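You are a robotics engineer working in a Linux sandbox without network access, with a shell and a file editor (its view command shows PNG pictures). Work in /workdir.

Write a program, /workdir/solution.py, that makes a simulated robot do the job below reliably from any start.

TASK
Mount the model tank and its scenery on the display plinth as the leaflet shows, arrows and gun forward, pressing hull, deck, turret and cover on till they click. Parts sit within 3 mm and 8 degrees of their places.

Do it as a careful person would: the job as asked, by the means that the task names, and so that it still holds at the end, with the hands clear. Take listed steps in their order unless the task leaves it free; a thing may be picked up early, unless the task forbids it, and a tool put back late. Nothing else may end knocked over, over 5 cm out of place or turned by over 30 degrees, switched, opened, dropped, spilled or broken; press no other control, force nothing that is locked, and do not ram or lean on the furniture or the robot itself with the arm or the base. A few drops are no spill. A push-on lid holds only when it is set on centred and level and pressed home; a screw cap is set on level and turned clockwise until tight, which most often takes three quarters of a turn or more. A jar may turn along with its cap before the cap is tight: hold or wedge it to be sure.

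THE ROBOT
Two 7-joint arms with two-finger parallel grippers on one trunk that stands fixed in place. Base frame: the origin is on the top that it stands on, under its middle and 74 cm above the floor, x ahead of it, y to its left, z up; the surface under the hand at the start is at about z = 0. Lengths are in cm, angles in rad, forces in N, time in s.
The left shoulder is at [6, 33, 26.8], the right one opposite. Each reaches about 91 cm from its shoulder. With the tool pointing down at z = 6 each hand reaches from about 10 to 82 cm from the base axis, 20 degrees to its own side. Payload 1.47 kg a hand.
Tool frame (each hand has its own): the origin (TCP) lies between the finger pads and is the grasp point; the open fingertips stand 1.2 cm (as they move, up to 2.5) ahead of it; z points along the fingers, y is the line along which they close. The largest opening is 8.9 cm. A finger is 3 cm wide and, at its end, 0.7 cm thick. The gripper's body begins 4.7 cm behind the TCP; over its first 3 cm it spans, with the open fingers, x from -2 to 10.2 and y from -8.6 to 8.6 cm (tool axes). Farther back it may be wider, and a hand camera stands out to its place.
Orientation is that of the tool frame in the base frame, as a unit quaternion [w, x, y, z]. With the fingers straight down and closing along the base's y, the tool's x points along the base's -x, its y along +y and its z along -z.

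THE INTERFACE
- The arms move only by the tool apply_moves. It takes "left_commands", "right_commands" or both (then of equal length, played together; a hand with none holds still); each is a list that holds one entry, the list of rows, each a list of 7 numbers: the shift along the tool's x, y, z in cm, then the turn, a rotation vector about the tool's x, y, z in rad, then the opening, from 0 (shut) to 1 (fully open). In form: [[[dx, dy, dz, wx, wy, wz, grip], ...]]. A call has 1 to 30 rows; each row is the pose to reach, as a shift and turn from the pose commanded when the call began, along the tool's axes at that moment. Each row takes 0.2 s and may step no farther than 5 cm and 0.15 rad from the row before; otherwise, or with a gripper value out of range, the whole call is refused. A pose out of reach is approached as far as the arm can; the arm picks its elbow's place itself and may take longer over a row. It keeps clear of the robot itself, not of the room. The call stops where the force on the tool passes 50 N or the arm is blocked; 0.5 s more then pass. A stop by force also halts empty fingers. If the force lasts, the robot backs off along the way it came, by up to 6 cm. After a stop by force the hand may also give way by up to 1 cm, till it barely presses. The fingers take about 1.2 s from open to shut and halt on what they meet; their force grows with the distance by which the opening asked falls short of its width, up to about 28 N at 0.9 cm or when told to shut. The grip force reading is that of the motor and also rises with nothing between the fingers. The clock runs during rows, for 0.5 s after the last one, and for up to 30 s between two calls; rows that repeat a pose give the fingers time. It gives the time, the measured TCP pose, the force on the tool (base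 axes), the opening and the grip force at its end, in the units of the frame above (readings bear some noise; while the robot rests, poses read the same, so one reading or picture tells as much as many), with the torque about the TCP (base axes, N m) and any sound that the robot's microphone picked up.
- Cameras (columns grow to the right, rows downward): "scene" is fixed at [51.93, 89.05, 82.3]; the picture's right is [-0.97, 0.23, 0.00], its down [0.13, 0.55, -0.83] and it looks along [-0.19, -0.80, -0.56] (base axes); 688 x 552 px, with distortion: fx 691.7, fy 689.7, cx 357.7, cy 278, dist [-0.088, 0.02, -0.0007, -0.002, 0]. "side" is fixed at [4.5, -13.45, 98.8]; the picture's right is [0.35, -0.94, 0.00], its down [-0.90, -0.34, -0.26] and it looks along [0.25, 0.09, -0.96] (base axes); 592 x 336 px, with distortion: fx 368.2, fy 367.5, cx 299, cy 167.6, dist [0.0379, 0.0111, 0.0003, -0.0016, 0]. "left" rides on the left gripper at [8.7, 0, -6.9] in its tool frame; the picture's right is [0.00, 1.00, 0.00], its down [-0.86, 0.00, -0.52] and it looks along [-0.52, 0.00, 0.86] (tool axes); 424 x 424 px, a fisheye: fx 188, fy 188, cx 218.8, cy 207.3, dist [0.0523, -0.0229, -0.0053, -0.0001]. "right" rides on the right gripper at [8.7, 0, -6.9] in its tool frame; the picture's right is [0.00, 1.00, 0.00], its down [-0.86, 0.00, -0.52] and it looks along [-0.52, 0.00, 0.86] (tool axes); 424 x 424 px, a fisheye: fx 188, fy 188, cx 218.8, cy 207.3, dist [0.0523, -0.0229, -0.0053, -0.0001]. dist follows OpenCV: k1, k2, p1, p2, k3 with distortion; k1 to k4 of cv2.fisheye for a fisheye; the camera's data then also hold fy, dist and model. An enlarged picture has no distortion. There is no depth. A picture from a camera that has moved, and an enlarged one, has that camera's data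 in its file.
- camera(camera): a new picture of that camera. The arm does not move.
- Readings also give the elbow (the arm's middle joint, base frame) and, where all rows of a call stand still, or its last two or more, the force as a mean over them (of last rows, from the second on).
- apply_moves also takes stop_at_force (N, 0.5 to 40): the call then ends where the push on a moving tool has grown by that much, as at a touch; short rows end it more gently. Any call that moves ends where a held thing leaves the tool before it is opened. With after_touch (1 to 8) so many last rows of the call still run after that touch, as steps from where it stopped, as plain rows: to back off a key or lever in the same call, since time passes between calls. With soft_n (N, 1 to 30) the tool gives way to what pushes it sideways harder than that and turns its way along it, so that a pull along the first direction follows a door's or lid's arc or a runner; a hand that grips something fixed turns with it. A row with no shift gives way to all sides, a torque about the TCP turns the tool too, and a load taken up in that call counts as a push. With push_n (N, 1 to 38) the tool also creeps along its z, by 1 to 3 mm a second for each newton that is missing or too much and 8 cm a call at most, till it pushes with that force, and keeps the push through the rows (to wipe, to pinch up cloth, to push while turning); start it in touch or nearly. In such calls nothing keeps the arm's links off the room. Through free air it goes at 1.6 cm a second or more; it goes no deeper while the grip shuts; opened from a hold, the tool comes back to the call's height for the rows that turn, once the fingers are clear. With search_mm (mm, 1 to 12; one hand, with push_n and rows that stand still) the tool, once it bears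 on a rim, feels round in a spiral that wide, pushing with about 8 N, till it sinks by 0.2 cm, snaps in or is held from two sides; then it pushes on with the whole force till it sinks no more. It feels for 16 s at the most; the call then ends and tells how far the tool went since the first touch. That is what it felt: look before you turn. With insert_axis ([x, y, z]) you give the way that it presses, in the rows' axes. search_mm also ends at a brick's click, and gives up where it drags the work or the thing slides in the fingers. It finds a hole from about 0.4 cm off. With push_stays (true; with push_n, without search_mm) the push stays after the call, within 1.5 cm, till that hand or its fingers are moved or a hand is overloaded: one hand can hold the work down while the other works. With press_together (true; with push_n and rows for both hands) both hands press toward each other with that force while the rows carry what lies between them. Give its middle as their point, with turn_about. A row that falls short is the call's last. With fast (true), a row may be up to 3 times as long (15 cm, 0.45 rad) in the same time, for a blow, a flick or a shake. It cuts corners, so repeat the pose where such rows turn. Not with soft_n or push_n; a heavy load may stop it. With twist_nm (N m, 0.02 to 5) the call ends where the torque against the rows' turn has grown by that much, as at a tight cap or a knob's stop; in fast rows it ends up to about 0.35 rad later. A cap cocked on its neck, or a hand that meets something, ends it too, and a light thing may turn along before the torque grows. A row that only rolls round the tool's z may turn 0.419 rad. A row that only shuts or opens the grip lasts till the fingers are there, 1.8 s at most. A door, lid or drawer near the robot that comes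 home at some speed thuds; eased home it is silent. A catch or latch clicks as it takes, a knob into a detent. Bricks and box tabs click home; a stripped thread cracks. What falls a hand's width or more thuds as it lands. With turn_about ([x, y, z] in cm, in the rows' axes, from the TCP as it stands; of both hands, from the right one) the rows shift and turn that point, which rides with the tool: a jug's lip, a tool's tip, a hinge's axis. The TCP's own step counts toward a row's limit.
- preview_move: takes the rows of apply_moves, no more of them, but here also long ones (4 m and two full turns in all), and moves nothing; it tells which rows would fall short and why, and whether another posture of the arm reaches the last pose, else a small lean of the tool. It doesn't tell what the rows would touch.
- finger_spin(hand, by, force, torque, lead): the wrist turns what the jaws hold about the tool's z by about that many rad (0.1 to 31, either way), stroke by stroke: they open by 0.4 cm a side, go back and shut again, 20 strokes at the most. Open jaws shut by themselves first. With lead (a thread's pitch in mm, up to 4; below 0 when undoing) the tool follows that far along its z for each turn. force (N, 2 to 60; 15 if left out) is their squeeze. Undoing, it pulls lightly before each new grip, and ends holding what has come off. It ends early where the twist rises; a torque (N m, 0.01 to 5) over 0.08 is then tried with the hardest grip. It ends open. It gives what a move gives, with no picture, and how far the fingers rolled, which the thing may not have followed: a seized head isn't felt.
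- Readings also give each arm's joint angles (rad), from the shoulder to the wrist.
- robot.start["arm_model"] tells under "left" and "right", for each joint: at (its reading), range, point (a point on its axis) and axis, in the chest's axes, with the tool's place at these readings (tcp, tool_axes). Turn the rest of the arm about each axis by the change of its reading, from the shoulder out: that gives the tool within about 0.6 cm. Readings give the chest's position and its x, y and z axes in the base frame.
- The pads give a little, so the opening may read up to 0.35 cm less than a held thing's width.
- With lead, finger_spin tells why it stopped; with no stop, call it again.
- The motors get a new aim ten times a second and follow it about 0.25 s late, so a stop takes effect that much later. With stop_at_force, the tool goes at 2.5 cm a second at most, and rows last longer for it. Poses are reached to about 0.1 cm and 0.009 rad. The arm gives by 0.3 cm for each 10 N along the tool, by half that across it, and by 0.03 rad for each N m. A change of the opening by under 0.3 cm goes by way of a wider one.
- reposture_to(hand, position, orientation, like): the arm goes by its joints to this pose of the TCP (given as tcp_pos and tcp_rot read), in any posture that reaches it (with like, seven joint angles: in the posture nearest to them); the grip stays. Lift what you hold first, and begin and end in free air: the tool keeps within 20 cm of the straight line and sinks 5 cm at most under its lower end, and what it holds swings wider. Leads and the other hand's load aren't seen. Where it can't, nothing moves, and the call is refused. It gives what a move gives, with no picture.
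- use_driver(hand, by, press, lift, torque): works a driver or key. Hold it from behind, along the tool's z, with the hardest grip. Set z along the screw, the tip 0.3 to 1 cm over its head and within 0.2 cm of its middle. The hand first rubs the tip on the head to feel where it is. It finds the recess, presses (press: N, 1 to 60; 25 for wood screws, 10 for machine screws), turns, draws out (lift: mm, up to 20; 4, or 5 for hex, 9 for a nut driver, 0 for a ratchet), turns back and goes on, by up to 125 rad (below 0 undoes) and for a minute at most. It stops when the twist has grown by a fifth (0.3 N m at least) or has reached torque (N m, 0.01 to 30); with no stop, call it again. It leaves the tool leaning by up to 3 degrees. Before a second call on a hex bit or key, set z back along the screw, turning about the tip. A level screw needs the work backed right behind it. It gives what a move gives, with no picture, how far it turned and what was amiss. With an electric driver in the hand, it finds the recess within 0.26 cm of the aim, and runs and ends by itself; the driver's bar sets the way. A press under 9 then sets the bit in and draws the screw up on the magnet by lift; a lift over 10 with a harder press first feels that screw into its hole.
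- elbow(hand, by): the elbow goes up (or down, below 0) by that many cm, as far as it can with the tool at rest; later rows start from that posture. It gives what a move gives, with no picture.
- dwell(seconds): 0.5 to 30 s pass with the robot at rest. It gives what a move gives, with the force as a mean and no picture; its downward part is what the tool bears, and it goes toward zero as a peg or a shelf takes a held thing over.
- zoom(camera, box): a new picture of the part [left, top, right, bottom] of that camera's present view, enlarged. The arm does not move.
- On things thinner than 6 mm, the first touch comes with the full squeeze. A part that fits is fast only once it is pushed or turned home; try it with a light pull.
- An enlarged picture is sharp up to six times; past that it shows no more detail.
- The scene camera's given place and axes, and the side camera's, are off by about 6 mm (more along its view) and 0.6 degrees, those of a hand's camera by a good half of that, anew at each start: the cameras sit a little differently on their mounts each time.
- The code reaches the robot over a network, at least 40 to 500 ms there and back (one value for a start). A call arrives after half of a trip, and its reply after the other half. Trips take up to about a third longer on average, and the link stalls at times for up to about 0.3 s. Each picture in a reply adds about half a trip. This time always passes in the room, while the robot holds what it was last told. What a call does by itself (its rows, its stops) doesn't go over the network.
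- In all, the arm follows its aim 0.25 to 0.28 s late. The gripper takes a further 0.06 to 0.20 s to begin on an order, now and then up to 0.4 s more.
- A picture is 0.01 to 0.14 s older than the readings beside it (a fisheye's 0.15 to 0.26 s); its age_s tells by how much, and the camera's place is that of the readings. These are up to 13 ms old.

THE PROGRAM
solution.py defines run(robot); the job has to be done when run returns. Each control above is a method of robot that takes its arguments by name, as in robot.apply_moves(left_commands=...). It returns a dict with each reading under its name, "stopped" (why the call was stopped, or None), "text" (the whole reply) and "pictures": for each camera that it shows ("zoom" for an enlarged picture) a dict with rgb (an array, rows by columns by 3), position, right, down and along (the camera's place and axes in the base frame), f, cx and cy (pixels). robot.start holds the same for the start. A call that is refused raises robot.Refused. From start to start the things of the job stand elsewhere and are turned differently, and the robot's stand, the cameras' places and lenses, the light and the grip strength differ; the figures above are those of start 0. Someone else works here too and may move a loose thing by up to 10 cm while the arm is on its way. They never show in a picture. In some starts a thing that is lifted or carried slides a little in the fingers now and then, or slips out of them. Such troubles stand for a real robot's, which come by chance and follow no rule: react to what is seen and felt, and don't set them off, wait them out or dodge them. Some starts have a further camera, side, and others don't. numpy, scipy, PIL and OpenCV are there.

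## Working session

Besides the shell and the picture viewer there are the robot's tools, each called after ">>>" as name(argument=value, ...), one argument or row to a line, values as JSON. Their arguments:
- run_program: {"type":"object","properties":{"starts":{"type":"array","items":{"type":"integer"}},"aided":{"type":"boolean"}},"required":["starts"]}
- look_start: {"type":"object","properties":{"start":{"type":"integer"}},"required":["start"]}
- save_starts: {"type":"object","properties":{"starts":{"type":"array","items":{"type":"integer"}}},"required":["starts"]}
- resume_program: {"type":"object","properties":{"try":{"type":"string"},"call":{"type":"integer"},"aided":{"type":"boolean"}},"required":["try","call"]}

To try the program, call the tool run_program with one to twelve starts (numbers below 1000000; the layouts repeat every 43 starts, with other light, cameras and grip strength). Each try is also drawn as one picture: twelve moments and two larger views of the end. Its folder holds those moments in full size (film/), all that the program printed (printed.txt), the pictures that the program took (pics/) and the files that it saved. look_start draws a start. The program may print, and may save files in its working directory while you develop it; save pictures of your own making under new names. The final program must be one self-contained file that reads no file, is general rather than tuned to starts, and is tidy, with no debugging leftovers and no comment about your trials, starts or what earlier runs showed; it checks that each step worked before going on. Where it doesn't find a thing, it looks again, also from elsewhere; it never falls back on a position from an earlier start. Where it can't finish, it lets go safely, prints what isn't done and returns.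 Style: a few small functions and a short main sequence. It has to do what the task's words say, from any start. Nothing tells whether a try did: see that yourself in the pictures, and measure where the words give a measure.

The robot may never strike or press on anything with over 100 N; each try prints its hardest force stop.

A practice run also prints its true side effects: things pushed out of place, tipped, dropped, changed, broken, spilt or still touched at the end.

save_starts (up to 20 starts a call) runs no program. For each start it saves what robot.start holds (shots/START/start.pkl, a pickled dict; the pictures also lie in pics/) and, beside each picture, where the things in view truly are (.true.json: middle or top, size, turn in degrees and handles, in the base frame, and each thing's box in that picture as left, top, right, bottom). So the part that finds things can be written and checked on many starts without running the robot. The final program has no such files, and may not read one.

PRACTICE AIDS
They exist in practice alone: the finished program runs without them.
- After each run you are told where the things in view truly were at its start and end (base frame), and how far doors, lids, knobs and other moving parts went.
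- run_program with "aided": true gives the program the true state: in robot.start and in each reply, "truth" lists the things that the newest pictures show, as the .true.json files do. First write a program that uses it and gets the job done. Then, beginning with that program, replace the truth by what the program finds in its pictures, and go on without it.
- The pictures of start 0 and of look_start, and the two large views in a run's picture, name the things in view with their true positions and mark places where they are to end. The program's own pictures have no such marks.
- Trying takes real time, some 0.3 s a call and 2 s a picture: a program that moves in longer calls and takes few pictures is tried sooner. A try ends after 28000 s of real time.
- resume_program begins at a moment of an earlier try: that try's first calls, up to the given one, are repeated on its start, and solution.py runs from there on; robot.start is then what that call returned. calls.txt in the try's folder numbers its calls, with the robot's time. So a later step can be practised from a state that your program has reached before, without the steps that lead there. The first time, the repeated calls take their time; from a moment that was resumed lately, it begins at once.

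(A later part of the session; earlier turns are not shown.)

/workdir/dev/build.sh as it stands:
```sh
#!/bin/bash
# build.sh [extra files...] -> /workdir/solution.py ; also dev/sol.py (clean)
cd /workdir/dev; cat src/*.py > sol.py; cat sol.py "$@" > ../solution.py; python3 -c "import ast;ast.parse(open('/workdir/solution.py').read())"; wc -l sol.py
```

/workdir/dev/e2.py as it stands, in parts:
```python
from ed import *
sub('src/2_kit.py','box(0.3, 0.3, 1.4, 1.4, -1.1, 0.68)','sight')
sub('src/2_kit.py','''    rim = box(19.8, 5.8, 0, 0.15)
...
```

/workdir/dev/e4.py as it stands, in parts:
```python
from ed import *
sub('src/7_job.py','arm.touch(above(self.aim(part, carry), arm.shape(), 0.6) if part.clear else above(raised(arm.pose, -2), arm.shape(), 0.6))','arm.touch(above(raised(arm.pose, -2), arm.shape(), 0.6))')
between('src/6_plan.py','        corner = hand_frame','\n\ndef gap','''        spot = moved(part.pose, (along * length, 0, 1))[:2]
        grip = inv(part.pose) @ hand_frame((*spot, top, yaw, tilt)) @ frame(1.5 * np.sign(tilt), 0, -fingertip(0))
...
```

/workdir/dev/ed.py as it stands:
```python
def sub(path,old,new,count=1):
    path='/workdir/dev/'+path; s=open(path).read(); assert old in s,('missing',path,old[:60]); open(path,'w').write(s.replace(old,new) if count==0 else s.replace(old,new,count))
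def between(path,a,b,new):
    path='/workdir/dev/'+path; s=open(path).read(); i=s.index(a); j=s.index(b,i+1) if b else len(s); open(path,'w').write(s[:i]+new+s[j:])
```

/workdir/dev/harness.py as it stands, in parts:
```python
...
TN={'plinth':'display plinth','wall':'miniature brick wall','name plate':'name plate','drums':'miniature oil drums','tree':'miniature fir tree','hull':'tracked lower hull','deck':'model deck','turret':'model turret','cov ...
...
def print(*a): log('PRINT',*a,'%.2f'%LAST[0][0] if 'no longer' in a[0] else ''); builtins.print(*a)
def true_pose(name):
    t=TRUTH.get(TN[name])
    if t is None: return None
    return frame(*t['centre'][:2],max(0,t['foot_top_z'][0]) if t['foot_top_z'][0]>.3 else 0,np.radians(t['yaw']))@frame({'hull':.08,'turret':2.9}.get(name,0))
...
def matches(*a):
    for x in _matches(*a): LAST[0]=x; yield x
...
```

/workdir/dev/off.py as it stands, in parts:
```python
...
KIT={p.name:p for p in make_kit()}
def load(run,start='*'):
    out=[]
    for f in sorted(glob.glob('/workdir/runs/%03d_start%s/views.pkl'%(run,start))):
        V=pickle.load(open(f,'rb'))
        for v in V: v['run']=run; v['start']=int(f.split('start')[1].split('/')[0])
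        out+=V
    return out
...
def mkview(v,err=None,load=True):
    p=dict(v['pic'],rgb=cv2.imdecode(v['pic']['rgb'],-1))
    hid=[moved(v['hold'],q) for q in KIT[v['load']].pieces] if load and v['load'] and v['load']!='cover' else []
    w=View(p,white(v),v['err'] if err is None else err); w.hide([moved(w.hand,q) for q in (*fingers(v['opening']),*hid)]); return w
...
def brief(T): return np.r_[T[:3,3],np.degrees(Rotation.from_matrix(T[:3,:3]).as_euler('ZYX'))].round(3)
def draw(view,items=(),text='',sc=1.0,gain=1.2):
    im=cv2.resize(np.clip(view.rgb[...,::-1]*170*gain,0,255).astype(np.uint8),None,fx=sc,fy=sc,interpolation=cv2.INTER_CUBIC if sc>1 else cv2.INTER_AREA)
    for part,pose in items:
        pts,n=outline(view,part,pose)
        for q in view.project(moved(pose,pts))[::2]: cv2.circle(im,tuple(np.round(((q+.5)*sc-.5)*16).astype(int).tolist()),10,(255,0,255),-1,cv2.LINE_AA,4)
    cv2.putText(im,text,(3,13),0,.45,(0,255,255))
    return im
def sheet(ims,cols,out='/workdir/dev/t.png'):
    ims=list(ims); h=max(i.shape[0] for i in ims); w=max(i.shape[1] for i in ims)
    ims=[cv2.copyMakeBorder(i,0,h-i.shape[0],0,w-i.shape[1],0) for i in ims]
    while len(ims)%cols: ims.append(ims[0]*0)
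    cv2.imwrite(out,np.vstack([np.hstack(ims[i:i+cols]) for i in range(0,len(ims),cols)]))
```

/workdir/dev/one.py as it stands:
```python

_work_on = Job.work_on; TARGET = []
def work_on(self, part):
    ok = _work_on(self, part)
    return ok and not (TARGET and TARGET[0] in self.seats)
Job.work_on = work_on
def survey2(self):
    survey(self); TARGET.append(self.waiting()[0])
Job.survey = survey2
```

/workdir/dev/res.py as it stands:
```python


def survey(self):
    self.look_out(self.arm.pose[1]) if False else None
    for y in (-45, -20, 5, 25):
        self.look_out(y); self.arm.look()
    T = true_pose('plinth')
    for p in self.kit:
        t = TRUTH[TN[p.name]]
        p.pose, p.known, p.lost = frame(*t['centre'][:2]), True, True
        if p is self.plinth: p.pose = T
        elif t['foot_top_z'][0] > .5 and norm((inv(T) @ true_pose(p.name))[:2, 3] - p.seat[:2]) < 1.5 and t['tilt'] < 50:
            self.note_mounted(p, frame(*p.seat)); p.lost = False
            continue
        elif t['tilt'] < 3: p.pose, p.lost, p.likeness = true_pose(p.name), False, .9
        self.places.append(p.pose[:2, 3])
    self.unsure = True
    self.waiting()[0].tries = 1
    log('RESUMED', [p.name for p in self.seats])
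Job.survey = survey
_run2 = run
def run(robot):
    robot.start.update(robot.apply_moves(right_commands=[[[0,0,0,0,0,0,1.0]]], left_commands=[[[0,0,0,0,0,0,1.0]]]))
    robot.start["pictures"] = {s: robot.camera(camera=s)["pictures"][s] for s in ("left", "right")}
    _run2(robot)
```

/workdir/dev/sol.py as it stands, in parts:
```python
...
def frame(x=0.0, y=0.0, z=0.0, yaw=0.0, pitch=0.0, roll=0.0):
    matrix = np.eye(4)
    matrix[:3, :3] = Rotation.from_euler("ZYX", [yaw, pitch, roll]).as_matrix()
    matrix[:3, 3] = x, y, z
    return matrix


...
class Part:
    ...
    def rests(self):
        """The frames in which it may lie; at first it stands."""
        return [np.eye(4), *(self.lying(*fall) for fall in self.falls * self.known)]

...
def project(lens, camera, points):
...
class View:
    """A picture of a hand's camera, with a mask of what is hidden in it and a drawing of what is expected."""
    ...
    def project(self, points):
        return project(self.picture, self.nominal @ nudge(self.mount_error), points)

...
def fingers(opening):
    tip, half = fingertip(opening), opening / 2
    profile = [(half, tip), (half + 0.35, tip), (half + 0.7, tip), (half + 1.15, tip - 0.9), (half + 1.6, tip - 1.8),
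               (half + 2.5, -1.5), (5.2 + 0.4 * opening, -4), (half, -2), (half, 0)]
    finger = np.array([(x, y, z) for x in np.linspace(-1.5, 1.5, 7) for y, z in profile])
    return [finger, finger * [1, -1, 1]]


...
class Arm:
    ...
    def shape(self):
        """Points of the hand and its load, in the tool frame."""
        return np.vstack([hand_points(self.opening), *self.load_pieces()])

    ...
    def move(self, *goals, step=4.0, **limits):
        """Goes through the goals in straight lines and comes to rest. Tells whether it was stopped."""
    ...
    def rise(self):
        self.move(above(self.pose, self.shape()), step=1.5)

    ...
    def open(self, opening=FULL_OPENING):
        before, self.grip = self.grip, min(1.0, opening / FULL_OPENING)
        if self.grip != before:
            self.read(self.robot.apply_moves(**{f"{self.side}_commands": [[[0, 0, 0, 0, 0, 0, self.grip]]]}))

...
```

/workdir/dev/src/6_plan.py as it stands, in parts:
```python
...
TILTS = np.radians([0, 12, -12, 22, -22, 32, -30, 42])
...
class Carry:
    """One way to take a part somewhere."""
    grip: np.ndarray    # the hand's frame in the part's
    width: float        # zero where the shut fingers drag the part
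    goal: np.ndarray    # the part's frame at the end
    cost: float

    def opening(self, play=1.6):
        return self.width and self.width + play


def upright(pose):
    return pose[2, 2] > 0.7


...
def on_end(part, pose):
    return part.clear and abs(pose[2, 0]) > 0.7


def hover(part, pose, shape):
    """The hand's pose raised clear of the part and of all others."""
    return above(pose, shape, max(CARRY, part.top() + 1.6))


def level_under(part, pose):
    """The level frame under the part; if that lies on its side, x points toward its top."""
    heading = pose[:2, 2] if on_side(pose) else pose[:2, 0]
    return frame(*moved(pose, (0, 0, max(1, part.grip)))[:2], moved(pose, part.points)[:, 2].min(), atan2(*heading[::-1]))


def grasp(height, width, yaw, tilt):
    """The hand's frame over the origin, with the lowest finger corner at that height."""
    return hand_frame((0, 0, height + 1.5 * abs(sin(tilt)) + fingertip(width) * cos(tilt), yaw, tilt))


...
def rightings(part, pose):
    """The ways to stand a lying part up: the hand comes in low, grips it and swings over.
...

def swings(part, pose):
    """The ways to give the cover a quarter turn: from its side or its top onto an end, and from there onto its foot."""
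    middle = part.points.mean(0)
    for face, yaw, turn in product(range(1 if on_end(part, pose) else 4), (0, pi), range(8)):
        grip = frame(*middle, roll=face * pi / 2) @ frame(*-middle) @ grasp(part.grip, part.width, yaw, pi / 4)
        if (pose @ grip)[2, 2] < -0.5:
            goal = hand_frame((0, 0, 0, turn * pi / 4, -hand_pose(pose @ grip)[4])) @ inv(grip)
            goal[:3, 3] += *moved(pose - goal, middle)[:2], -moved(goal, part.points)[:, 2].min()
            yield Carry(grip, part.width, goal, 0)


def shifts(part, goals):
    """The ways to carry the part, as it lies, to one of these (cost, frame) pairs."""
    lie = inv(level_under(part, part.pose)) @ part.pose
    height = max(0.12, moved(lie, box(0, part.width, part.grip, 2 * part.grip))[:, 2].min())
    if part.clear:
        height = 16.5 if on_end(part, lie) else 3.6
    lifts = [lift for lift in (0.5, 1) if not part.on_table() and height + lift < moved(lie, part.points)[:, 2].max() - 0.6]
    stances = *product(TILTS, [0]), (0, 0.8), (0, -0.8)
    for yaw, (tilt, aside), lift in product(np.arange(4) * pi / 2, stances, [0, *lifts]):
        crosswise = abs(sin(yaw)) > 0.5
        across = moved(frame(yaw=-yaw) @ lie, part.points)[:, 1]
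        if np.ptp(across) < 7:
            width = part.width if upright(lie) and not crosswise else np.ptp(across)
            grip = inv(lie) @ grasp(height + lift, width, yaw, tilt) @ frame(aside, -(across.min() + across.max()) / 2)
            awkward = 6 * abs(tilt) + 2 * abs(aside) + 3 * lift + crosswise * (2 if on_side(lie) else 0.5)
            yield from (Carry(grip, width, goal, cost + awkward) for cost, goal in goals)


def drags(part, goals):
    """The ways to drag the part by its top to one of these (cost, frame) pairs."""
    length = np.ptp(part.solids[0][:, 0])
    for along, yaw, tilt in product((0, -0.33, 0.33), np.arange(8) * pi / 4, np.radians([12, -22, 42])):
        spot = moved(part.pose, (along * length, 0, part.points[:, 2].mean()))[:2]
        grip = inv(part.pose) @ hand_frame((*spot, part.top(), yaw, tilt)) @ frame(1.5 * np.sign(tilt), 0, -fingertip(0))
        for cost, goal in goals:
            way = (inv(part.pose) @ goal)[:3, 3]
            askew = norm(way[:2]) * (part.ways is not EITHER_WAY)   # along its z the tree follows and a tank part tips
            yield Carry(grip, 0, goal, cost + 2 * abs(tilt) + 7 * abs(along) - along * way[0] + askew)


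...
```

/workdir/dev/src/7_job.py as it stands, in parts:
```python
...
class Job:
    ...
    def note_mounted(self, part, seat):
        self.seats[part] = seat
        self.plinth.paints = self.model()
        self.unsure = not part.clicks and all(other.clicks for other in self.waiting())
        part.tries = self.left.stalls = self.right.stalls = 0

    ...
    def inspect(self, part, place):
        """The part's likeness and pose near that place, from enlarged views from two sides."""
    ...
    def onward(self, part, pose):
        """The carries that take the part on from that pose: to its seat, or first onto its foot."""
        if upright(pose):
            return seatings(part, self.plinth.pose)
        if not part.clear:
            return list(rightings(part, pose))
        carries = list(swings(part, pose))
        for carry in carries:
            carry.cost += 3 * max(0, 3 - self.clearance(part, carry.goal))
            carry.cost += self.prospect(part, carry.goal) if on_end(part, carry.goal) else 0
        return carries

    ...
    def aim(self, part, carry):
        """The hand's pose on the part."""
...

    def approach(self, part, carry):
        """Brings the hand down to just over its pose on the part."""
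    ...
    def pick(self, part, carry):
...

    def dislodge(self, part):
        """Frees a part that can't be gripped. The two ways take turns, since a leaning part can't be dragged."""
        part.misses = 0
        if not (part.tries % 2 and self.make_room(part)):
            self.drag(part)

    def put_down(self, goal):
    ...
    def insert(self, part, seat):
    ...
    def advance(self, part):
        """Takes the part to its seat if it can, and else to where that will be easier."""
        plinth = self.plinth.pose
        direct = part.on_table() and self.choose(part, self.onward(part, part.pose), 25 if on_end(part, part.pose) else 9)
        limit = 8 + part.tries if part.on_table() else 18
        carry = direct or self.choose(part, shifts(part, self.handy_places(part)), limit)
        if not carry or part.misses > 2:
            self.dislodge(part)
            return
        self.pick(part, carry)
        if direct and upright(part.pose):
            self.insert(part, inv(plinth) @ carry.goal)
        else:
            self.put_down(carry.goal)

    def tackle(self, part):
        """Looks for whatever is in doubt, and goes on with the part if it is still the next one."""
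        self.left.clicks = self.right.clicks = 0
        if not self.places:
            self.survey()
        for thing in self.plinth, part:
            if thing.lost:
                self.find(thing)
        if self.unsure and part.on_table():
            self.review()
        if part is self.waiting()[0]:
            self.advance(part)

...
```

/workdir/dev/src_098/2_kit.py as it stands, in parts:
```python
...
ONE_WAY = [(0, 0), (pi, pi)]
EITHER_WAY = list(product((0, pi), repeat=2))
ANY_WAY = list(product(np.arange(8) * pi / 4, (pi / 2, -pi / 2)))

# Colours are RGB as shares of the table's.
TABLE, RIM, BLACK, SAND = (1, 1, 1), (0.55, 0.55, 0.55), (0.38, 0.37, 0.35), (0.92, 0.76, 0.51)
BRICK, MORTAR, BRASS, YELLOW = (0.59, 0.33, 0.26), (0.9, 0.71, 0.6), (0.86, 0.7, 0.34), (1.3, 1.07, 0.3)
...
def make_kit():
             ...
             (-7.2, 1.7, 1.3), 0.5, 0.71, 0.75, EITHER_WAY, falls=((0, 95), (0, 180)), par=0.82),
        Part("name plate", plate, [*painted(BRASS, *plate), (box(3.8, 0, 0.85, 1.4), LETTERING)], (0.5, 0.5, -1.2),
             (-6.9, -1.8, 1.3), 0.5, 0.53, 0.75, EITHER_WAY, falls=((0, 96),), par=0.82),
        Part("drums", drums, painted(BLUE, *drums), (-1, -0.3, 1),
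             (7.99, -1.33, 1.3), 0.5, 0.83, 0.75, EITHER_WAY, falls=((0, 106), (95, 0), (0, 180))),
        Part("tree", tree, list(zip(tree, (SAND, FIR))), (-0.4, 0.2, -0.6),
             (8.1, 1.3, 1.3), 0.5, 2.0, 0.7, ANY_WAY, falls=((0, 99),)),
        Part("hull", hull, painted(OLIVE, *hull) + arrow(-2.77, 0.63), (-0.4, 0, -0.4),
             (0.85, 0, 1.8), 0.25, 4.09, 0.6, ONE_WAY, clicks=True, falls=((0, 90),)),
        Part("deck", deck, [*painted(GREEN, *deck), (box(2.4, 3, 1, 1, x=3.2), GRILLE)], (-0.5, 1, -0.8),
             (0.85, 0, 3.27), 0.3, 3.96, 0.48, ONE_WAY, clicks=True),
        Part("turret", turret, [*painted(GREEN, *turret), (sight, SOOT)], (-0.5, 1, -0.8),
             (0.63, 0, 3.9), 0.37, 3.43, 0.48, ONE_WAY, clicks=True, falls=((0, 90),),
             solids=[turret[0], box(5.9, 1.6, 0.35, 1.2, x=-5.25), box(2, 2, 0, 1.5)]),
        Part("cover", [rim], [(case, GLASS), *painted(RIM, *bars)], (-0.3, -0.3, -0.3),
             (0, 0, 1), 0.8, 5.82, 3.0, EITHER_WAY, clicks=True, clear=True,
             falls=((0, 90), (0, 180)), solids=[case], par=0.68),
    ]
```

View /workdir/dev/t.png

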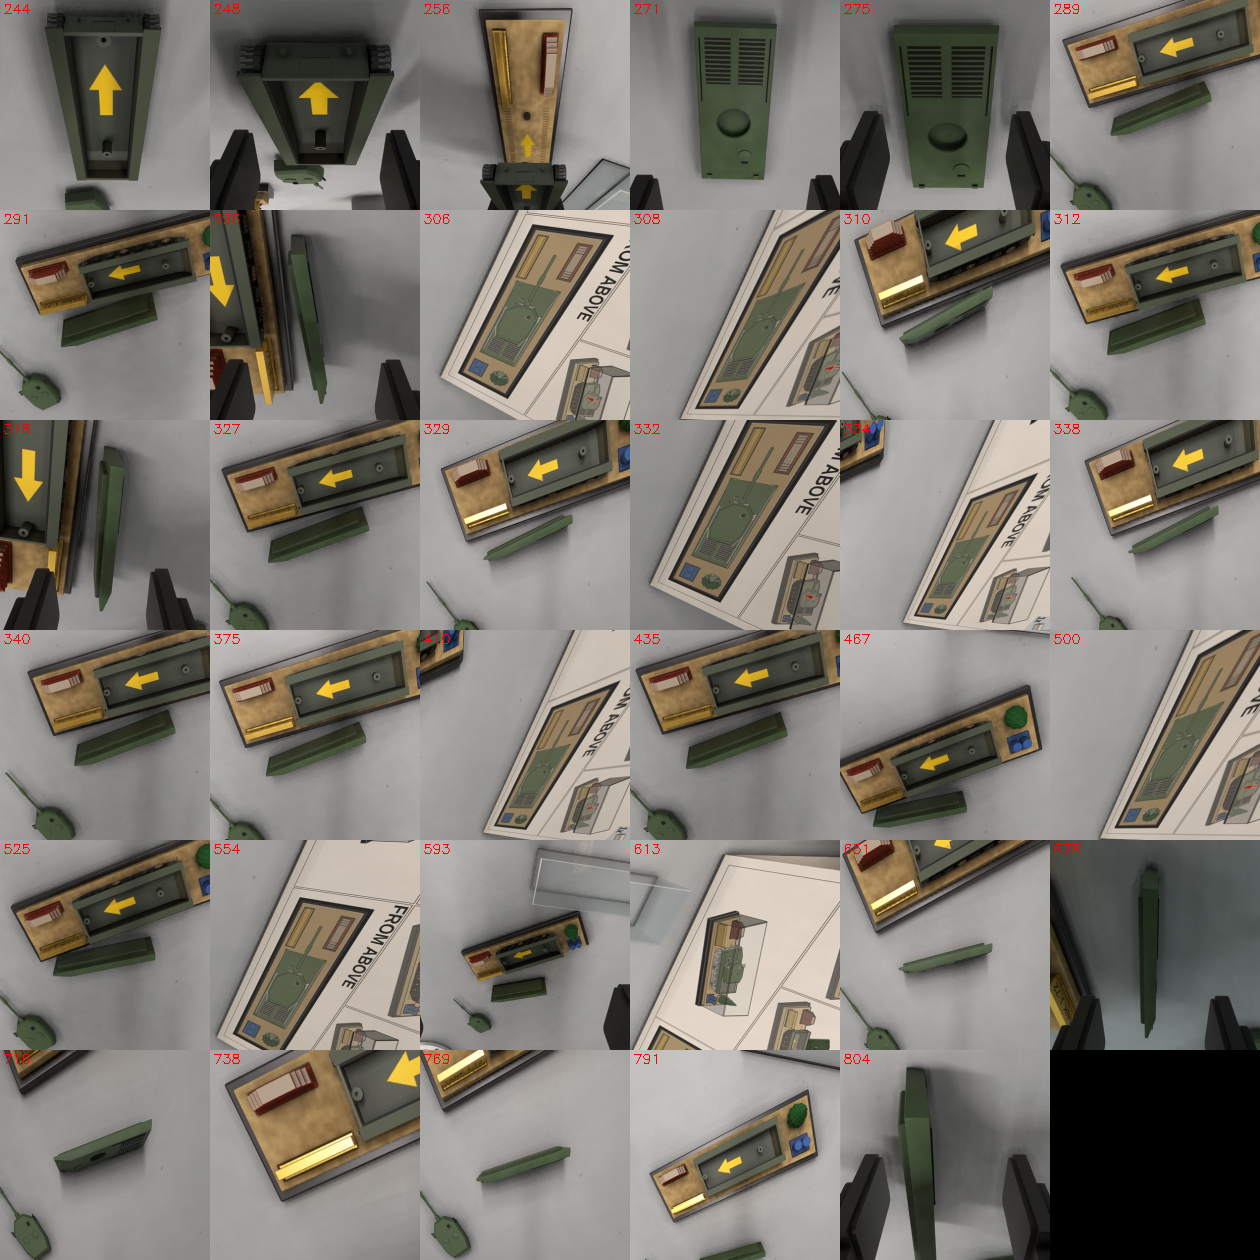

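```bash
cd /workdir/dev; cat > e1.py <<'E'
from ed import *
sub('src/2_kit.py','''0.3, 3.96, 0.48, ONE_WAY, clicks=True),''','''0.3, 3.96, 0.48, ONE_WAY, clicks=True, falls=ON_EDGE),''')
sub('src/2_kit.py','''ONE_WAY, clicks=True, falls=((0, 90),)''','''ONE_WAY, clicks=True, falls=ON_EDGE''',0)
sub('src/2_kit.py','''
# Colours are RGB''','''ON_EDGE = (0, 90), (0, -90)

# Colours are RGB''')
sub('src/6_plan.py','''def hover(''','''def on_edge(part, pose):
    return part.falls is ON_EDGE and abs(pose[2, 1]) > 0.7


def hover(''')
sub('src/6_plan.py','''def swings(''','''def topples(part, pose):
    """The ways to push a tank part off its edge and onto its foot with the shut fingers."""
    level, height = level_under(part, pose), part.width - 1.1
    goal = level @ frame(-4.5) @ inv(level) @ pose
    return [Carry(inv(pose) @ level @ frame(2.5) @ grasp(height, 0, yaw, tilt), 0, goal, 6 * abs(tilt))
            for yaw, tilt in product((pi / 2, -pi / 2), TILTS)]


def swings(''')
sub('src/6_plan.py','''        height = 16.5 if on_end(part, lie) else 3.6
''','''        height = 16.5 if on_end(part, lie) else 3.6
    elif on_edge(part, lie):
        height = part.width - 1.7
''')
sub('src/6_plan.py','''(part.ways is not EITHER_WAY)   # along its z the tree follows and a tank part tips''','''(part.ways is ANY_WAY)      # a lying tree follows only along its trunk''')
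sub('src/6_plan.py','''# zero where the shut fingers drag the part''','''# zero where the shut fingers drag or push the part''')
sub('src/7_job.py','''        if not part.clear:
            return list(rightings(part, pose))
        carries = list(swings(part, pose))
''','''        if not part.clear and not on_edge(part, pose):
            return list(rightings(part, pose))
        carries = list(swings(part, pose)) if part.clear else topples(part, pose)
''')
sub('src/7_job.py','''    def dislodge(''','''    def topple(self, part, carry):
        self.approach(part, carry)
        part.pose, part.lost = carry.goal, True
        self.arm.move(self.aim(part, carry), step=0.3, stop_at_force=4)
        self.arm.rise()

    def dislodge(''')
between('src/7_job.py','''        if not carry or part.misses > 2:''','''    def tackle''','''        if not carry or part.misses > 2:
            self.dislodge(part)
        elif not carry.width:
            self.topple(part, carry)
        elif direct and upright(part.pose):
            self.pick(part, carry)
            self.insert(part, inv(plinth) @ carry.goal)
        else:
            self.pick(part, carry)
            self.put_down(carry.goal)

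''')
E
python3 e1.py; ./build.sh; cat ../runs/099_start1109/pics/289_zoom.json | tr -d ' \n' | cut -c1-400; echo
cat > z7.py <<'E'
from off import *
import json
D='/workdir/runs/099_start1109/pics/'
wh=np.median(cv2.imread(D+'000_right.png')[-55:-25,180:260,::-1],axis=(0,1))
def V(n):
    p=json.load(open(D+'%03d_zoom.json'%n)); p['rgb']=cv2.imread(D+'%03d_zoom.png'%n)[...,::-1]; return View(p,wh,np.zeros(6))
class R:
    Refused=Exception
    start=pickle.load(open(sorted(glob.glob('/workdir/shots/*/start.pkl'))[0],'rb'))
j=Job(R()); K={p.name:p for p in j.kit}
for p in j.parts[:5]: j.note_mounted(p,frame(*p.seat))
j.plinth.lost=False; p=K['deck']; p.known=True
ns=sorted(int(f.split('/')[-1][:3]) for f in glob.glob(D+'*_zoom.png')); ns=[n for n in ns if n>285]
j.look_out=lambda y:None; ims=[]; last=0
for a,b in zip(ns,ns[1:]):
    vs=[V(a),V(b)]
    c=[v.eye[:2]-v.eye[2]*(lambda d:d[:2]/d[2])(v.nominal[:3,:3]@np.r_[(np.array(v.rgb.shape[1::-1])/2-(v.picture['cx'],v.picture['cy']))/v.picture['f'],1]) for v in vs]
    if a<=last or b-a>3 or min(v.eye[2] for v in vs)<30 or max(norm(x-(28,-9.5)) for x in c)>4.2: continue
    last=b
    j.plinth.pose=frame(28.9,-2.6,0,np.radians(15)) if a<640 else frame(28.1,-.6,0,np.radians(22))
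    it=iter(vs); j.arm.look=lambda pts=None:next(it)
    l,pose=j.inspect(p,np.mean(c,axis=0)); print(a,b,'%.2f'%l,brief(pose),'top toward',pose[:3,2].round(1))
    if len(ims)<12: ims+=[draw(v,[(p,pose)],str(a),.45) for v in vs]
sheet(ims,6)
E
python3 z7.py
```

```text
1380 sol.py
{"position":[27.09,0.35,33.88],"right":[1.0,0.0014,-0.0021],"down":[0.0023,-0.8553,0.518],"along":[-0.0011,-0.518,-0.8553],"f":651.6,"cx":223.4,"cy":415.9,"age_s":0.2}

289 291 0.91 [  27.215   -8.465    2.03  -160.       0.      90.   ] top toward [-0.3  0.9  0. ]
310 312 0.85 [26.668 -7.436  2.03  20.     0.    90.   ] top toward [ 0.3 -0.9  0. ]
327 329 0.89 [ 27.08   -8.427   2.03   20.      0.    -90.   ] top toward [-0.3  0.9  0. ]
338 340 0.91 [ 26.934  -8.459   2.655  20.179   2.857 -86.413] top toward [-0.3  0.9  0.1]
357 359 0.88 [  26.818   -7.439    2.03  -160.       0.     -90.   ] top toward [ 0.3 -0.9  0. ]
375 377 0.90 [  27.104   -8.581    2.03  -160.       0.      90.   ] top toward [-0.3  0.9  0. ]
404 406 0.88 [ 26.99  -8.51   2.03  20.     0.   -90.  ] top toward [-0.3  0.9  0. ]
414 416 0.91 [ 26.924  -8.428   2.655  20.179   2.857 -86.413] top toward [-0.3  0.9  0.1]
433 435 0.88 [ 27.014  -8.404   2.03   20.      0.    -90.   ] top toward [-0.3  0.9  0. ]
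452 454 0.88 [ 27.124  -9.103   2.03   10.      0.    -90.   ] top toward [-0.2  1.   0. ]
462 464 0.88 [ 27.063  -8.982   2.03   10.      0.    -90.   ] top toward [-0.2  1.   0. ]
481 483 0.88 [ 27.009  -9.149   2.03   10.      0.    -90.   ] top toward [-0.2  1.   0. ]
523 525 0.85 [  27.012   -7.834    2.03  -170.       0.     -90.   ] top toward [ 0.2 -1.   0. ]
550 552 0.84 [26.829 -8.042  2.03  15.     0.    90.   ] top toward [ 0.3 -1.   0. ]
569 571 0.85 [ 27.124  -8.901   2.905  12.436   1.43  -89.909] top toward [-0.2  1.   0. ]
601 603 0.89 [26.839 -7.954  2.03  15.     0.    90.   ] top toward [ 0.3 -1.   0. ]
622 624 0.89 [26.842 -7.941  2.03  15.     0.    90.   ] top toward [ 0.3 -1.   0. ]
640 642 0.90 [  27.379   -8.92     2.03  -170.       0.     -90.   ] top toward [ 0.2 -1.   0. ]
651 653 0.92 [ 27.206  -9.942   2.655  10.      2.865 -90.   ] top toward [-0.2  1.   0. ]
669 671 0.90 [  27.326   -9.01     2.03  -170.       0.     -90.   ] top toward [ 0.2 -1.   0. ]
693 695 0.94 [27.291 -9.899  2.03  15.     0.    90.   ] top toward [ 0.3 -1.   0. ]
716 718 0.91 [ 27.604 -10.949   2.03   15.      0.     90.   ] top toward [ 0.3 -1.   0. ]
732 734 0.90 [ 27.645 -10.97    2.03   15.      0.     90.   ] top toward [ 0.3 -1.   0. ]
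759 761 0.89 [ 27.731 -11.151   2.03   15.      0.     90.   ] top toward [ 0.3 -1.   0. ]
769 771 0.89 [ 27.587 -11.245   2.03   15.      0.     90.   ] top toward [ 0.3 -1.   0. ]
787 789 0.90 [ 27.677 -11.161   2.03   15.      0.     90.   ] top toward [ 0.3 -1.   0. ]
```

```bash
cd /workdir/dev; cat > z8.py <<'E'
from off import *
from multiprocessing import Pool
cv2.setNumThreads(1)
def job(x):
    a,b,name=x; p=KIT[name]; p.known=True; t=b['truth'][TN[name]]; T=true_pose(b,name); vs=[mkview(a),mkview(b)]
    reach=max(2,p.radius/2); out=[]
    for rest in p.rests():
        l,pose=next(matches(vs,p,[frame(*T[:2,3],0,k*pi/36)@rest for k in range(72)],(reach,reach))); out.append(round(float(l),2))
    return name,a['run'],a['start'],a['call'],t['tilt'],t['foot_top_z'][0],out
J=[]
for run in 83,85,86,89,91:
    V=load(run)
    for a,b in zip(V,V[1:]):
        if 'inspect' in a['stack'] and 'inspect' in b['stack'] and b['call']-a['call']<=3:
            for name in 'hull','deck','turret':
                if TN[name] in b['truth']:
                    c=np.array([true_pose(b,name)[:3,3]])
                    ws=[mkview(v) for v in (a,b)]
                    if all(norm(w.project(c)[0]/w.rgb.shape[1::-1]-.5)<.13 for w in ws): J.append((a,b,name))
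R=Pool(8).map(job,J)
for name in 'hull','deck','turret':
    flat=[r for r in R if r[0]==name and (r[4]<3 or r[4]>177) and r[5]<.2]; print(name,len(flat),'least margins',sorted(round(r[6][0]-max(r[6][1:]),2) for r in flat)[:6])
    for r in R:
        if r[0]==name and 60<r[4]<120: print('   ',r)
E
timeout 500 python3 z8.py | head -60; ./build.sh harness.py res.py one.py
```

```text
1380 sol.py
[ WARN:0@11.457] global loadsave.cpp:275 findDecoder imread_('/workdir/runs/085_start9/pics/000_right.png'): can't open/read file: check file path/integrity
Traceback (most recent call last):
  File "/workdir/dev/z8.py", line 18, in <module>
    ws=[mkview(v) for v in (a,b)]
        ~~~~~~^^^
  File "/workdir/dev/off.py", line 21, in mkview
    w=View(p,white(v),v['err'] if err is None else err); w.hide([moved(w.hand,q) for q in (*fingers(v['opening']),*hid)]); return w
             ~~~~~^^^
  File "/workdir/dev/off.py", line 16, in white
    if k not in WH: WH[k]=np.median(cv2.imread('/workdir/runs/%03d_start%d/pics/000_%s.png'%k)[-55:-25,180:260,::-1],axis=(0,1))
                                    ~~~~~~~~~~~~~~~~~~~~~~~~~~~~~~~~~~~~~~~~~~~~~~~~~~~~~~~~~~^^^^^^^^^^^^^^^^^^^^^^
TypeError: 'NoneType' object is not subscriptable
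```

>>> resume_program(
  try="099_start1109",
  call=244,
  aided=true,
)

```text
start 1109: the program ran to its end; ended at 1551 s after 360 calls; force stops 0; side effects: none; picture: runs/100_start1109/film.png
truly, at the start (base frame, cm): display plinth middle [28.6, -2.8, 1.2], turned 14.0 degrees; miniature brick wall middle [43.4, -27.2, 1.2], turned 48.0 degrees; name plate middle [31.5, -15.7, 1.0], turned -38.0 degrees; miniature fir tree middle [46.9, 17.8, 2.1], turned 150.0 degrees; miniature oil drums middle [42.0, -10.2, 0.9], turned -154.0 degrees; tracked lower hull middle [21.1, -30.8, 0.9], turned 110.0 degrees; model deck middle [29.8, -26.7, 0.5], turned -91.0 degrees; model turret middle [17.5, -17.1, 0.7], turned -58.0 degrees; clear display cover middle [39.2, 10.0, 2.9], turned -5.0 degrees; display case leaflet middle [64.4, -6.6, 13.3], turned -91.0 degrees; toy tank carton middle [67.0, 29.1, 15.0], turned -92.0 degrees; toy tank carton middle [67.0, 29.5, 5.0], turned -89.0 degrees
truly, at the end (base frame, cm): display plinth middle [36.3, -2.8, 1.2], turned 29.0 degrees; miniature brick wall middle [29.2, -4.9, 2.5], turned 29.0 degrees; name plate middle [30.8, -7.2, 2.1], turned 27.0 degrees; miniature fir tree middle [42.7, 2.3, 3.4], turned -180.0 degrees; miniature oil drums middle [43.9, 0.0, 2.2], turned 29.0 degrees; tracked lower hull middle [37.0, -2.4, 2.7], turned 29.0 degrees; model deck middle [25.5, -13.1, 0.5], turned 5.0 degrees; model turret middle [17.5, -17.1, 0.7], turned -58.0 degrees; clear display cover middle [39.2, 10.0, 2.9], turned -5.0 degrees; toy tank carton middle [67.0, 29.1, 15.0], turned -92.0 degrees; commander figure middle [45.0, 46.0, 1.7], turned -90.0 degrees
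Setback: the deck slipped out of the fingers.
Setback: the name plate did not show at the expected place.
Not mounted: name plate, deck, turret, cover.
```

```bash
cd /workdir; cut -c1-200 runs/100*/log.txt | grep -v "touch\|wiggle" | head -70
```

```text
[0] ===== wall t 0
[9] RESUMED ['wall', 'name plate', 'drums', 'tree', 'hull']
[15] inspect plinth [29. -2.] 0.88  ('err', [-0.14, 0.42, 0.0, -1.0])
[17] measure plinth 0.89 fit moved 0.06 ('err', [-0.2, 0.44, 0.0, -0.44])
[19] WARN in_seat name plate 0.42 ('off', [-0.05, 0.05, -0.0, -0.0], 'tilt', 0)
[22] DONE wall ('off', [-0.02, -0.04, -0.0, -0.0], 'tilt', 0)
[22] ===== deck t 545.0
[28] inspect deck [27. -7.] 0.84 LOW ([27.11, -8.37, 0.0, -70.0], 'lying', ([27.0, -8.2, 2.0], 22.0, 95, [-0.1, 4.1]))
[28] choose 9 None
[41] calibrated right [ 0.282 -0.105  0.286 -0.011 -0.    -0.005] ('err', [-0.04, -0.0, 0.0, -0.06])
[42] choose 10 ('right', [26.94, -7.9, 4.75, 0.35, 0.0], [23.52, -13.88, 4.75, -1.57, 0.0], np.float64(6.6))
[44] measure deck 0.89 fit moved 0.05 ([27.14, -8.89, 0.0, -68.49], 'lying', ([27.0, -8.2, 2.0], 22.0, 95, [-0.1, 4.1]))
[47] measure deck 0.88 fit moved 0.09 ([27.09, -8.82, 0.0, -67.58], 'lying', ([27.0, -8.2, 2.0], 22.0, 95, [-0.1, 4.1]))
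[49] MOVED model deck [27.0, -8.2, 2.0] 22.0 -> [27.1, -8.4, 2.0] 23.0 90
[51] MOVED model deck [27.1, -8.4, 2.0] 23.0 -> [27.0, -8.3, 2.8] 23.0 90
[52] picked w 1.01 14.5 0.61
[53]    right [ 25.52 -10.81  12.15] F [-0.4, -0.2, 0.7] w 0.63 stopped in row 10 (right hand): the held thing left the tool; the comm  
[53] PRINT Setback: the deck slipped out of the fingers. 
[62] inspect deck [ 24. -10.] 0.95  ([23.87, -9.91, 0.0, 5.0], 'up', ([23.8, -9.9, 0.8], 5.0, 14, [-0.2, 1.8]))
[64] measure plinth 0.89 fit moved 0.02 ('err', [-0.05, -0.02, 0.0, -0.03])
[66] WARN in_seat name plate 0.38 ('off', [0.11, 1.35, 0.4, 1.0], 'tilt', 96)
[70] measure plinth 0.89 fit moved 0.08 ('err', [-0.0, -0.08, 0.0, -0.1])
[71] WARN in_seat name plate 0.61 ('off', [0.11, 1.35, 0.4, 1.0], 'tilt', 96)
[73] measure plinth 0.87 fit moved 0.12 ('err', [-0.06, 0.02, 0.0, -0.2])
[74] WARN in_seat name plate 0.60 ('off', [0.11, 1.35, 0.4, 1.0], 'tilt', 96)
[74] ===== name plate t 659.5
[80] inspect name plate [22. -5.] 0.73 LOW ([22.82, -4.94, 0.96, -166.51], 'lying', ([22.6, -4.9, 2.2], 17.0, 96, [1.7, 2.7]))
[84] inspect name plate [ 59. -11.] 0.58 LOW ([59.16, -11.71, 0.0, -0.0], 'lying', ([22.6, -4.9, 2.2], 17.0, 96, [1.7, 2.7]))
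[88] inspect name plate [59.  7.] 0.57 LOW ([59.41, 5.21, 0.0, -160.0], 'lying', ([22.6, -4.9, 2.2], 17.0, 96, [1.7, 2.7]))
[94] inspect name plate [22. -4.] 0.79 LOW ([22.79, -4.7, 2.26, 106.84], 'lying', ([22.6, -4.9, 2.2], 17.0, 96, [1.7, 2.7]))
[94] choose 18 None
[94] WARN make_room False ([29.0, -2.6, 1.2], 16.0, 0, [0.0, 2.4]) ([22.6, -4.9, 2.2], 17.0, 96, [1.7, 2.7])
[95] choose 41.59666543861853 ('right', [22.89, -5.51, 5.99, 1.57, -0.38], [22.89, -11.51, 5.99, 1.57, -0.38], np.float64(4.5))
[98] measure name plate 0.76 fit moved 0.00 ([22.84, -4.38, 2.26, 108.84], 'lying', ([22.6, -4.9, 2.2], 17.0, 96, [1.7, 2.7]))
[102] MOVED name plate [22.6, -5.0, 2.1] 17.0 -> [22.7, -5.8, 2.1] 16.0 63
[102] MOVED model deck [23.8, -9.9, 0.8] 5.0 -> [23.8, -10.2, 0.5] 7.0 0
[103] DRAGGED [ 23.08 -11.66   2.74] ([22.7, -5.8, 2.1], 16.0, 63, [1.3, 2.9])
[110] inspect name plate [22. -5.] 0.88  ([22.72, -5.98, 1.4, -74.08], 'lying', ([22.7, -5.8, 2.1], 16.0, 63, [1.3, 2.9]))
[110] choose 18 None
[111] choose 42.06427927224352 ('right', [22.3, -6.03, 5.67, 0.79, -0.38], [26.54, -10.27, 5.67, 0.79, -0.38], np.float64(4.9))
[114] measure name plate 0.59 fit moved 0.00 ([22.56, -5.98, 1.4, -74.08], 'lying', ([22.7, -5.8, 2.1], 16.0, 63, [1.3, 2.9]))
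[118] MOVED model deck [23.8, -10.2, 0.5] 7.0 -> [24.4, -10.6, 0.5] 7.0 0
[119] DRAGGED [26.72 -9.37  2.49] ([22.7, -5.8, 2.1], 16.0, 62, [1.3, 2.9])
[126] inspect name plate [22. -5.] 0.89  ([22.76, -5.78, 1.34, 109.87], 'lying', ([22.7, -5.8, 2.1], 16.0, 62, [1.3, 2.9]))
[126] choose 18 None
[126] WARN make_room False ([29.0, -2.7, 1.2], 16.0, 0, [0.0, 2.4]) ([22.7, -5.8, 2.1], 16.0, 62, [1.3, 2.9])
[127] choose 41.79396007502156 ('right', [23.55, -6.76, 5.93, -0.79, 0.21], [29.09, -9.06, 5.93, -0.79, 0.21], np.float64(4.6))
[130] measure name plate 0.74 fit moved 0.00 ([22.69, -5.8, 1.34, 113.87], 'lying', ([22.7, -5.8, 2.1], 16.0, 62, [1.3, 2.9]))
[134] MOVED display plinth [29.0, -2.7, 1.2] 16.0 -> [29.2, -2.7, 1.2] 16.0 0
[134] MOVED name plate [22.7, -5.8, 2.1] 16.0 -> [23.0, -5.9, 2.1] 16.0 61
[134] MOVED model deck [24.4, -10.7, 0.5] 7.0 -> [24.8, -10.9, 1.0] 2.0 19
[135] MOVED model deck [24.8, -10.9, 1.0] 2.0 -> [24.8, -11.2, 0.5] 3.0 0
[135] DRAGGED [28.62 -8.97  2.49] ([23.0, -5.9, 2.1], 16.0, 61, [1.3, 2.9])
[142] inspect name plate [23. -5.] 0.89  ([23.15, -6.08, 1.59, -74.22], 'lying', ([23.0, -5.9, 2.1], 16.0, 61, [1.3, 2.9]))
[142] choose 18 None
[143] choose 41.858406784423835 ('right', [22.59, -5.77, 5.69, 0.0, -0.38], [26.83, -10.02, 5.69, 0.0, -0.38], np.float64(4.8))
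[146] measure name plate 0.71 fit moved 0.00 ([23.15, -5.91, 1.59, -74.22], 'lying', ([23.0, -5.9, 2.1], 16.0, 61, [1.3, 2.9]))
[150] MOVED name plate [23.0, -5.8, 2.1] 16.0 -> [23.1, -6.0, 2.1] 17.0 61
[150] MOVED model deck [24.8, -11.2, 0.5] 3.0 -> [25.3, -11.6, 0.5] 3.0 0
[151] DRAGGED [27.14 -9.42  2.49] ([23.1, -6.0, 2.1], 17.0, 61, [1.3, 2.9])
[158] inspect name plate [23. -7.] 0.89  ([23.25, -6.18, 1.76, -74.8], 'lying', ([23.1, -6.0, 2.1], 17.0, 61, [1.3, 2.9]))
[158] choose 18 None
[158] WARN make_room False ([29.3, -2.7, 1.2], 17.0, 0, [0.0, 2.4]) ([23.1, -6.0, 2.1], 17.0, 61, [1.3, 2.9])
[159] choose 41.67761960207372 ('right', [22.21, -5.87, 5.62, 3.14, 0.21], [26.45, -10.11, 5.62, 3.14, 0.21], np.float64(4.6))
[162] measure name plate 0.76 fit moved 0.00 ([23.02, -5.99, 1.76, -68.8], 'lying', ([23.1, -6.0, 2.1], 17.0, 61, [1.3, 2.9]))
[166] MOVED name plate [23.1, -5.9, 2.1] 17.0 -> [23.3, -6.1, 2.1] 17.0 63
[166] MOVED model deck [25.3, -11.6, 0.5] 3.0 -> [25.5, -12.0, 0.6] 3.0 3
[167] DRAGGED [27.24 -9.49  2.49] ([23.3, -6.1, 2.1], 17.0, 63, [1.3, 2.9])
[174] inspect name plate [23. -5.] 0.88  ([23.32, -6.16, 1.37, 105.59], 'lying', ([23.3, -6.1, 2.1], 17.0, 63, [1.3, 2.9]))
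[174] choose 18 None
```

```bash
cd /workdir/dev; ls; cat build.sh; diff -r src src_098 | head -200
```

```text
a.txt
a1.py
a2.py
a3.py
am.py
b.txt
ba.py
ba1.py
ba2.py
ba3.py
build.sh
c1.py
c2.py
c3.py
cal.pkl
cam1.py
cam2.py
ck.py
cn.py
common.py
cover46.pkl
coverup.pkl
cpairs.pkl
cross.py
drop.py
e1.py
e2.py
e3.py
e4.py
ed.py
endchk.py
flip.py
h1.py
harness.py
hullv.pkl
k1.py
k2.py
lay1.png
lay2.png
layouts.py
lf.py
lf2.py
lg.py
lgp.py
m.png
m1.py
m2.py
m3.py
m4.py
m_deck.png
m_drums.png
m_hull.png
m_plate.png
m_tree.png
m_turret.png
m_wall.png
meas.pkl
mode.py
mode2.py
motion.py
np1.py
o1.py
o2.py
oe1.py
oe2.py
oe3.py
oe4.py
off.py
one.py
p1.py
p2.py
pairs39.pkl
par0.pkl
par8.pkl
pl.py
pl46.pkl
plinthv.pkl
plm.pkl
ps.py
q1.py
q2.py
q3.py
q4.py
q5.py
q6.py
q7.py
q8.py
q9.py
r1.py
r2.py
r3.py
r4.py
r5.py
res.py
rest.py
rg.sh
s2.py
s3.py
seq.py
sk.py
sol.py
sol_old.py
src
src_039
src_046
src_048
src_051
src_052
src_054
src_058
src_059
src_068
src_076
src_078
src_091
src_095
src_098
st.py
stub.py
survey.py
t.png
t1.py
t2.png
t3.py
tile.py
tr.py
x1.py
x2.py
x3.py
x4.py
x5.py
y1.py
y2.pkl
y2.py
y3.py
z1.py
z2.py
z3.py
z4.py
z5.py
z6.py
z7.py
z8.py
#!/bin/bash
# build.sh [extra files...] -> /workdir/solution.py ; also dev/sol.py (clean)
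cd /workdir/dev; cat src/*.py > sol.py; cat sol.py "$@" > ../solution.py; python3 -c "import ast;ast.parse(open('/workdir/solution.py').read())"; wc -l sol.py
diff -r src/2_kit.py src_098/2_kit.py
6d5
< ON_EDGE = (0, 90), (0, -90)
101c100
<              (0.85, 0, 1.8), 0.25, 4.09, 0.6, ONE_WAY, clicks=True, falls=ON_EDGE),
---
>              (0.85, 0, 1.8), 0.25, 4.09, 0.6, ONE_WAY, clicks=True, falls=((0, 90),)),
103c102
<              (0.85, 0, 3.27), 0.3, 3.96, 0.48, ONE_WAY, clicks=True, falls=ON_EDGE),
---
>              (0.85, 0, 3.27), 0.3, 3.96, 0.48, ONE_WAY, clicks=True),
105c104
<              (0.63, 0, 3.9), 0.37, 3.43, 0.48, ONE_WAY, clicks=True, falls=ON_EDGE,
---
>              (0.63, 0, 3.9), 0.37, 3.43, 0.48, ONE_WAY, clicks=True, falls=((0, 90),),
diff -r src/6_plan.py src_098/6_plan.py
10c10
<     width: float        # zero where the shut fingers drag or push the part
---
>     width: float        # zero where the shut fingers drag the part
30,33d29
< def on_edge(part, pose):
<     return part.falls is ON_EDGE and abs(pose[2, 1]) > 0.7
< 
< 
76,83d71
< def topples(part, pose):
<     """The ways to push a tank part off its edge and onto its foot with the shut fingers."""
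<     level, height = level_under(part, pose), part.width - 1.1
<     goal = level @ frame(-4.5) @ inv(level) @ pose
<     return [Carry(inv(pose) @ level @ frame(2.5) @ grasp(height, 0, yaw, tilt), 0, goal, 6 * abs(tilt))
<             for yaw, tilt in product((pi / 2, -pi / 2), TILTS)]
< 
< 
101,102d88
<     elif on_edge(part, lie):
<         height = part.width - 1.7
123c109
<             askew = norm(way[:2]) * (part.ways is ANY_WAY)      # a lying tree follows only along its trunk
---
>             askew = norm(way[:2]) * (part.ways is not EITHER_WAY)   # along its z the tree follows and a tank part tips
diff -r src/7_job.py src_098/7_job.py
253c253
<         if not part.clear and not on_edge(part, pose):
---
>         if not part.clear:
255c255
<         carries = list(swings(part, pose)) if part.clear else topples(part, pose)
---
>         carries = list(swings(part, pose))
362,367d361
<     def topple(self, part, carry):
<         self.approach(part, carry)
<         part.pose, part.lost = carry.goal, True
<         self.arm.move(self.aim(part, carry), step=0.3, stop_at_force=4)
<         self.arm.rise()
< 
457,460c451,453
<         elif not carry.width:
<             self.topple(part, carry)
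<         elif direct and upright(part.pose):
<             self.pick(part, carry)
---
>             return
>         self.pick(part, carry)
>         if direct and upright(part.pose):
463d455
<             self.pick(part, carry)
```

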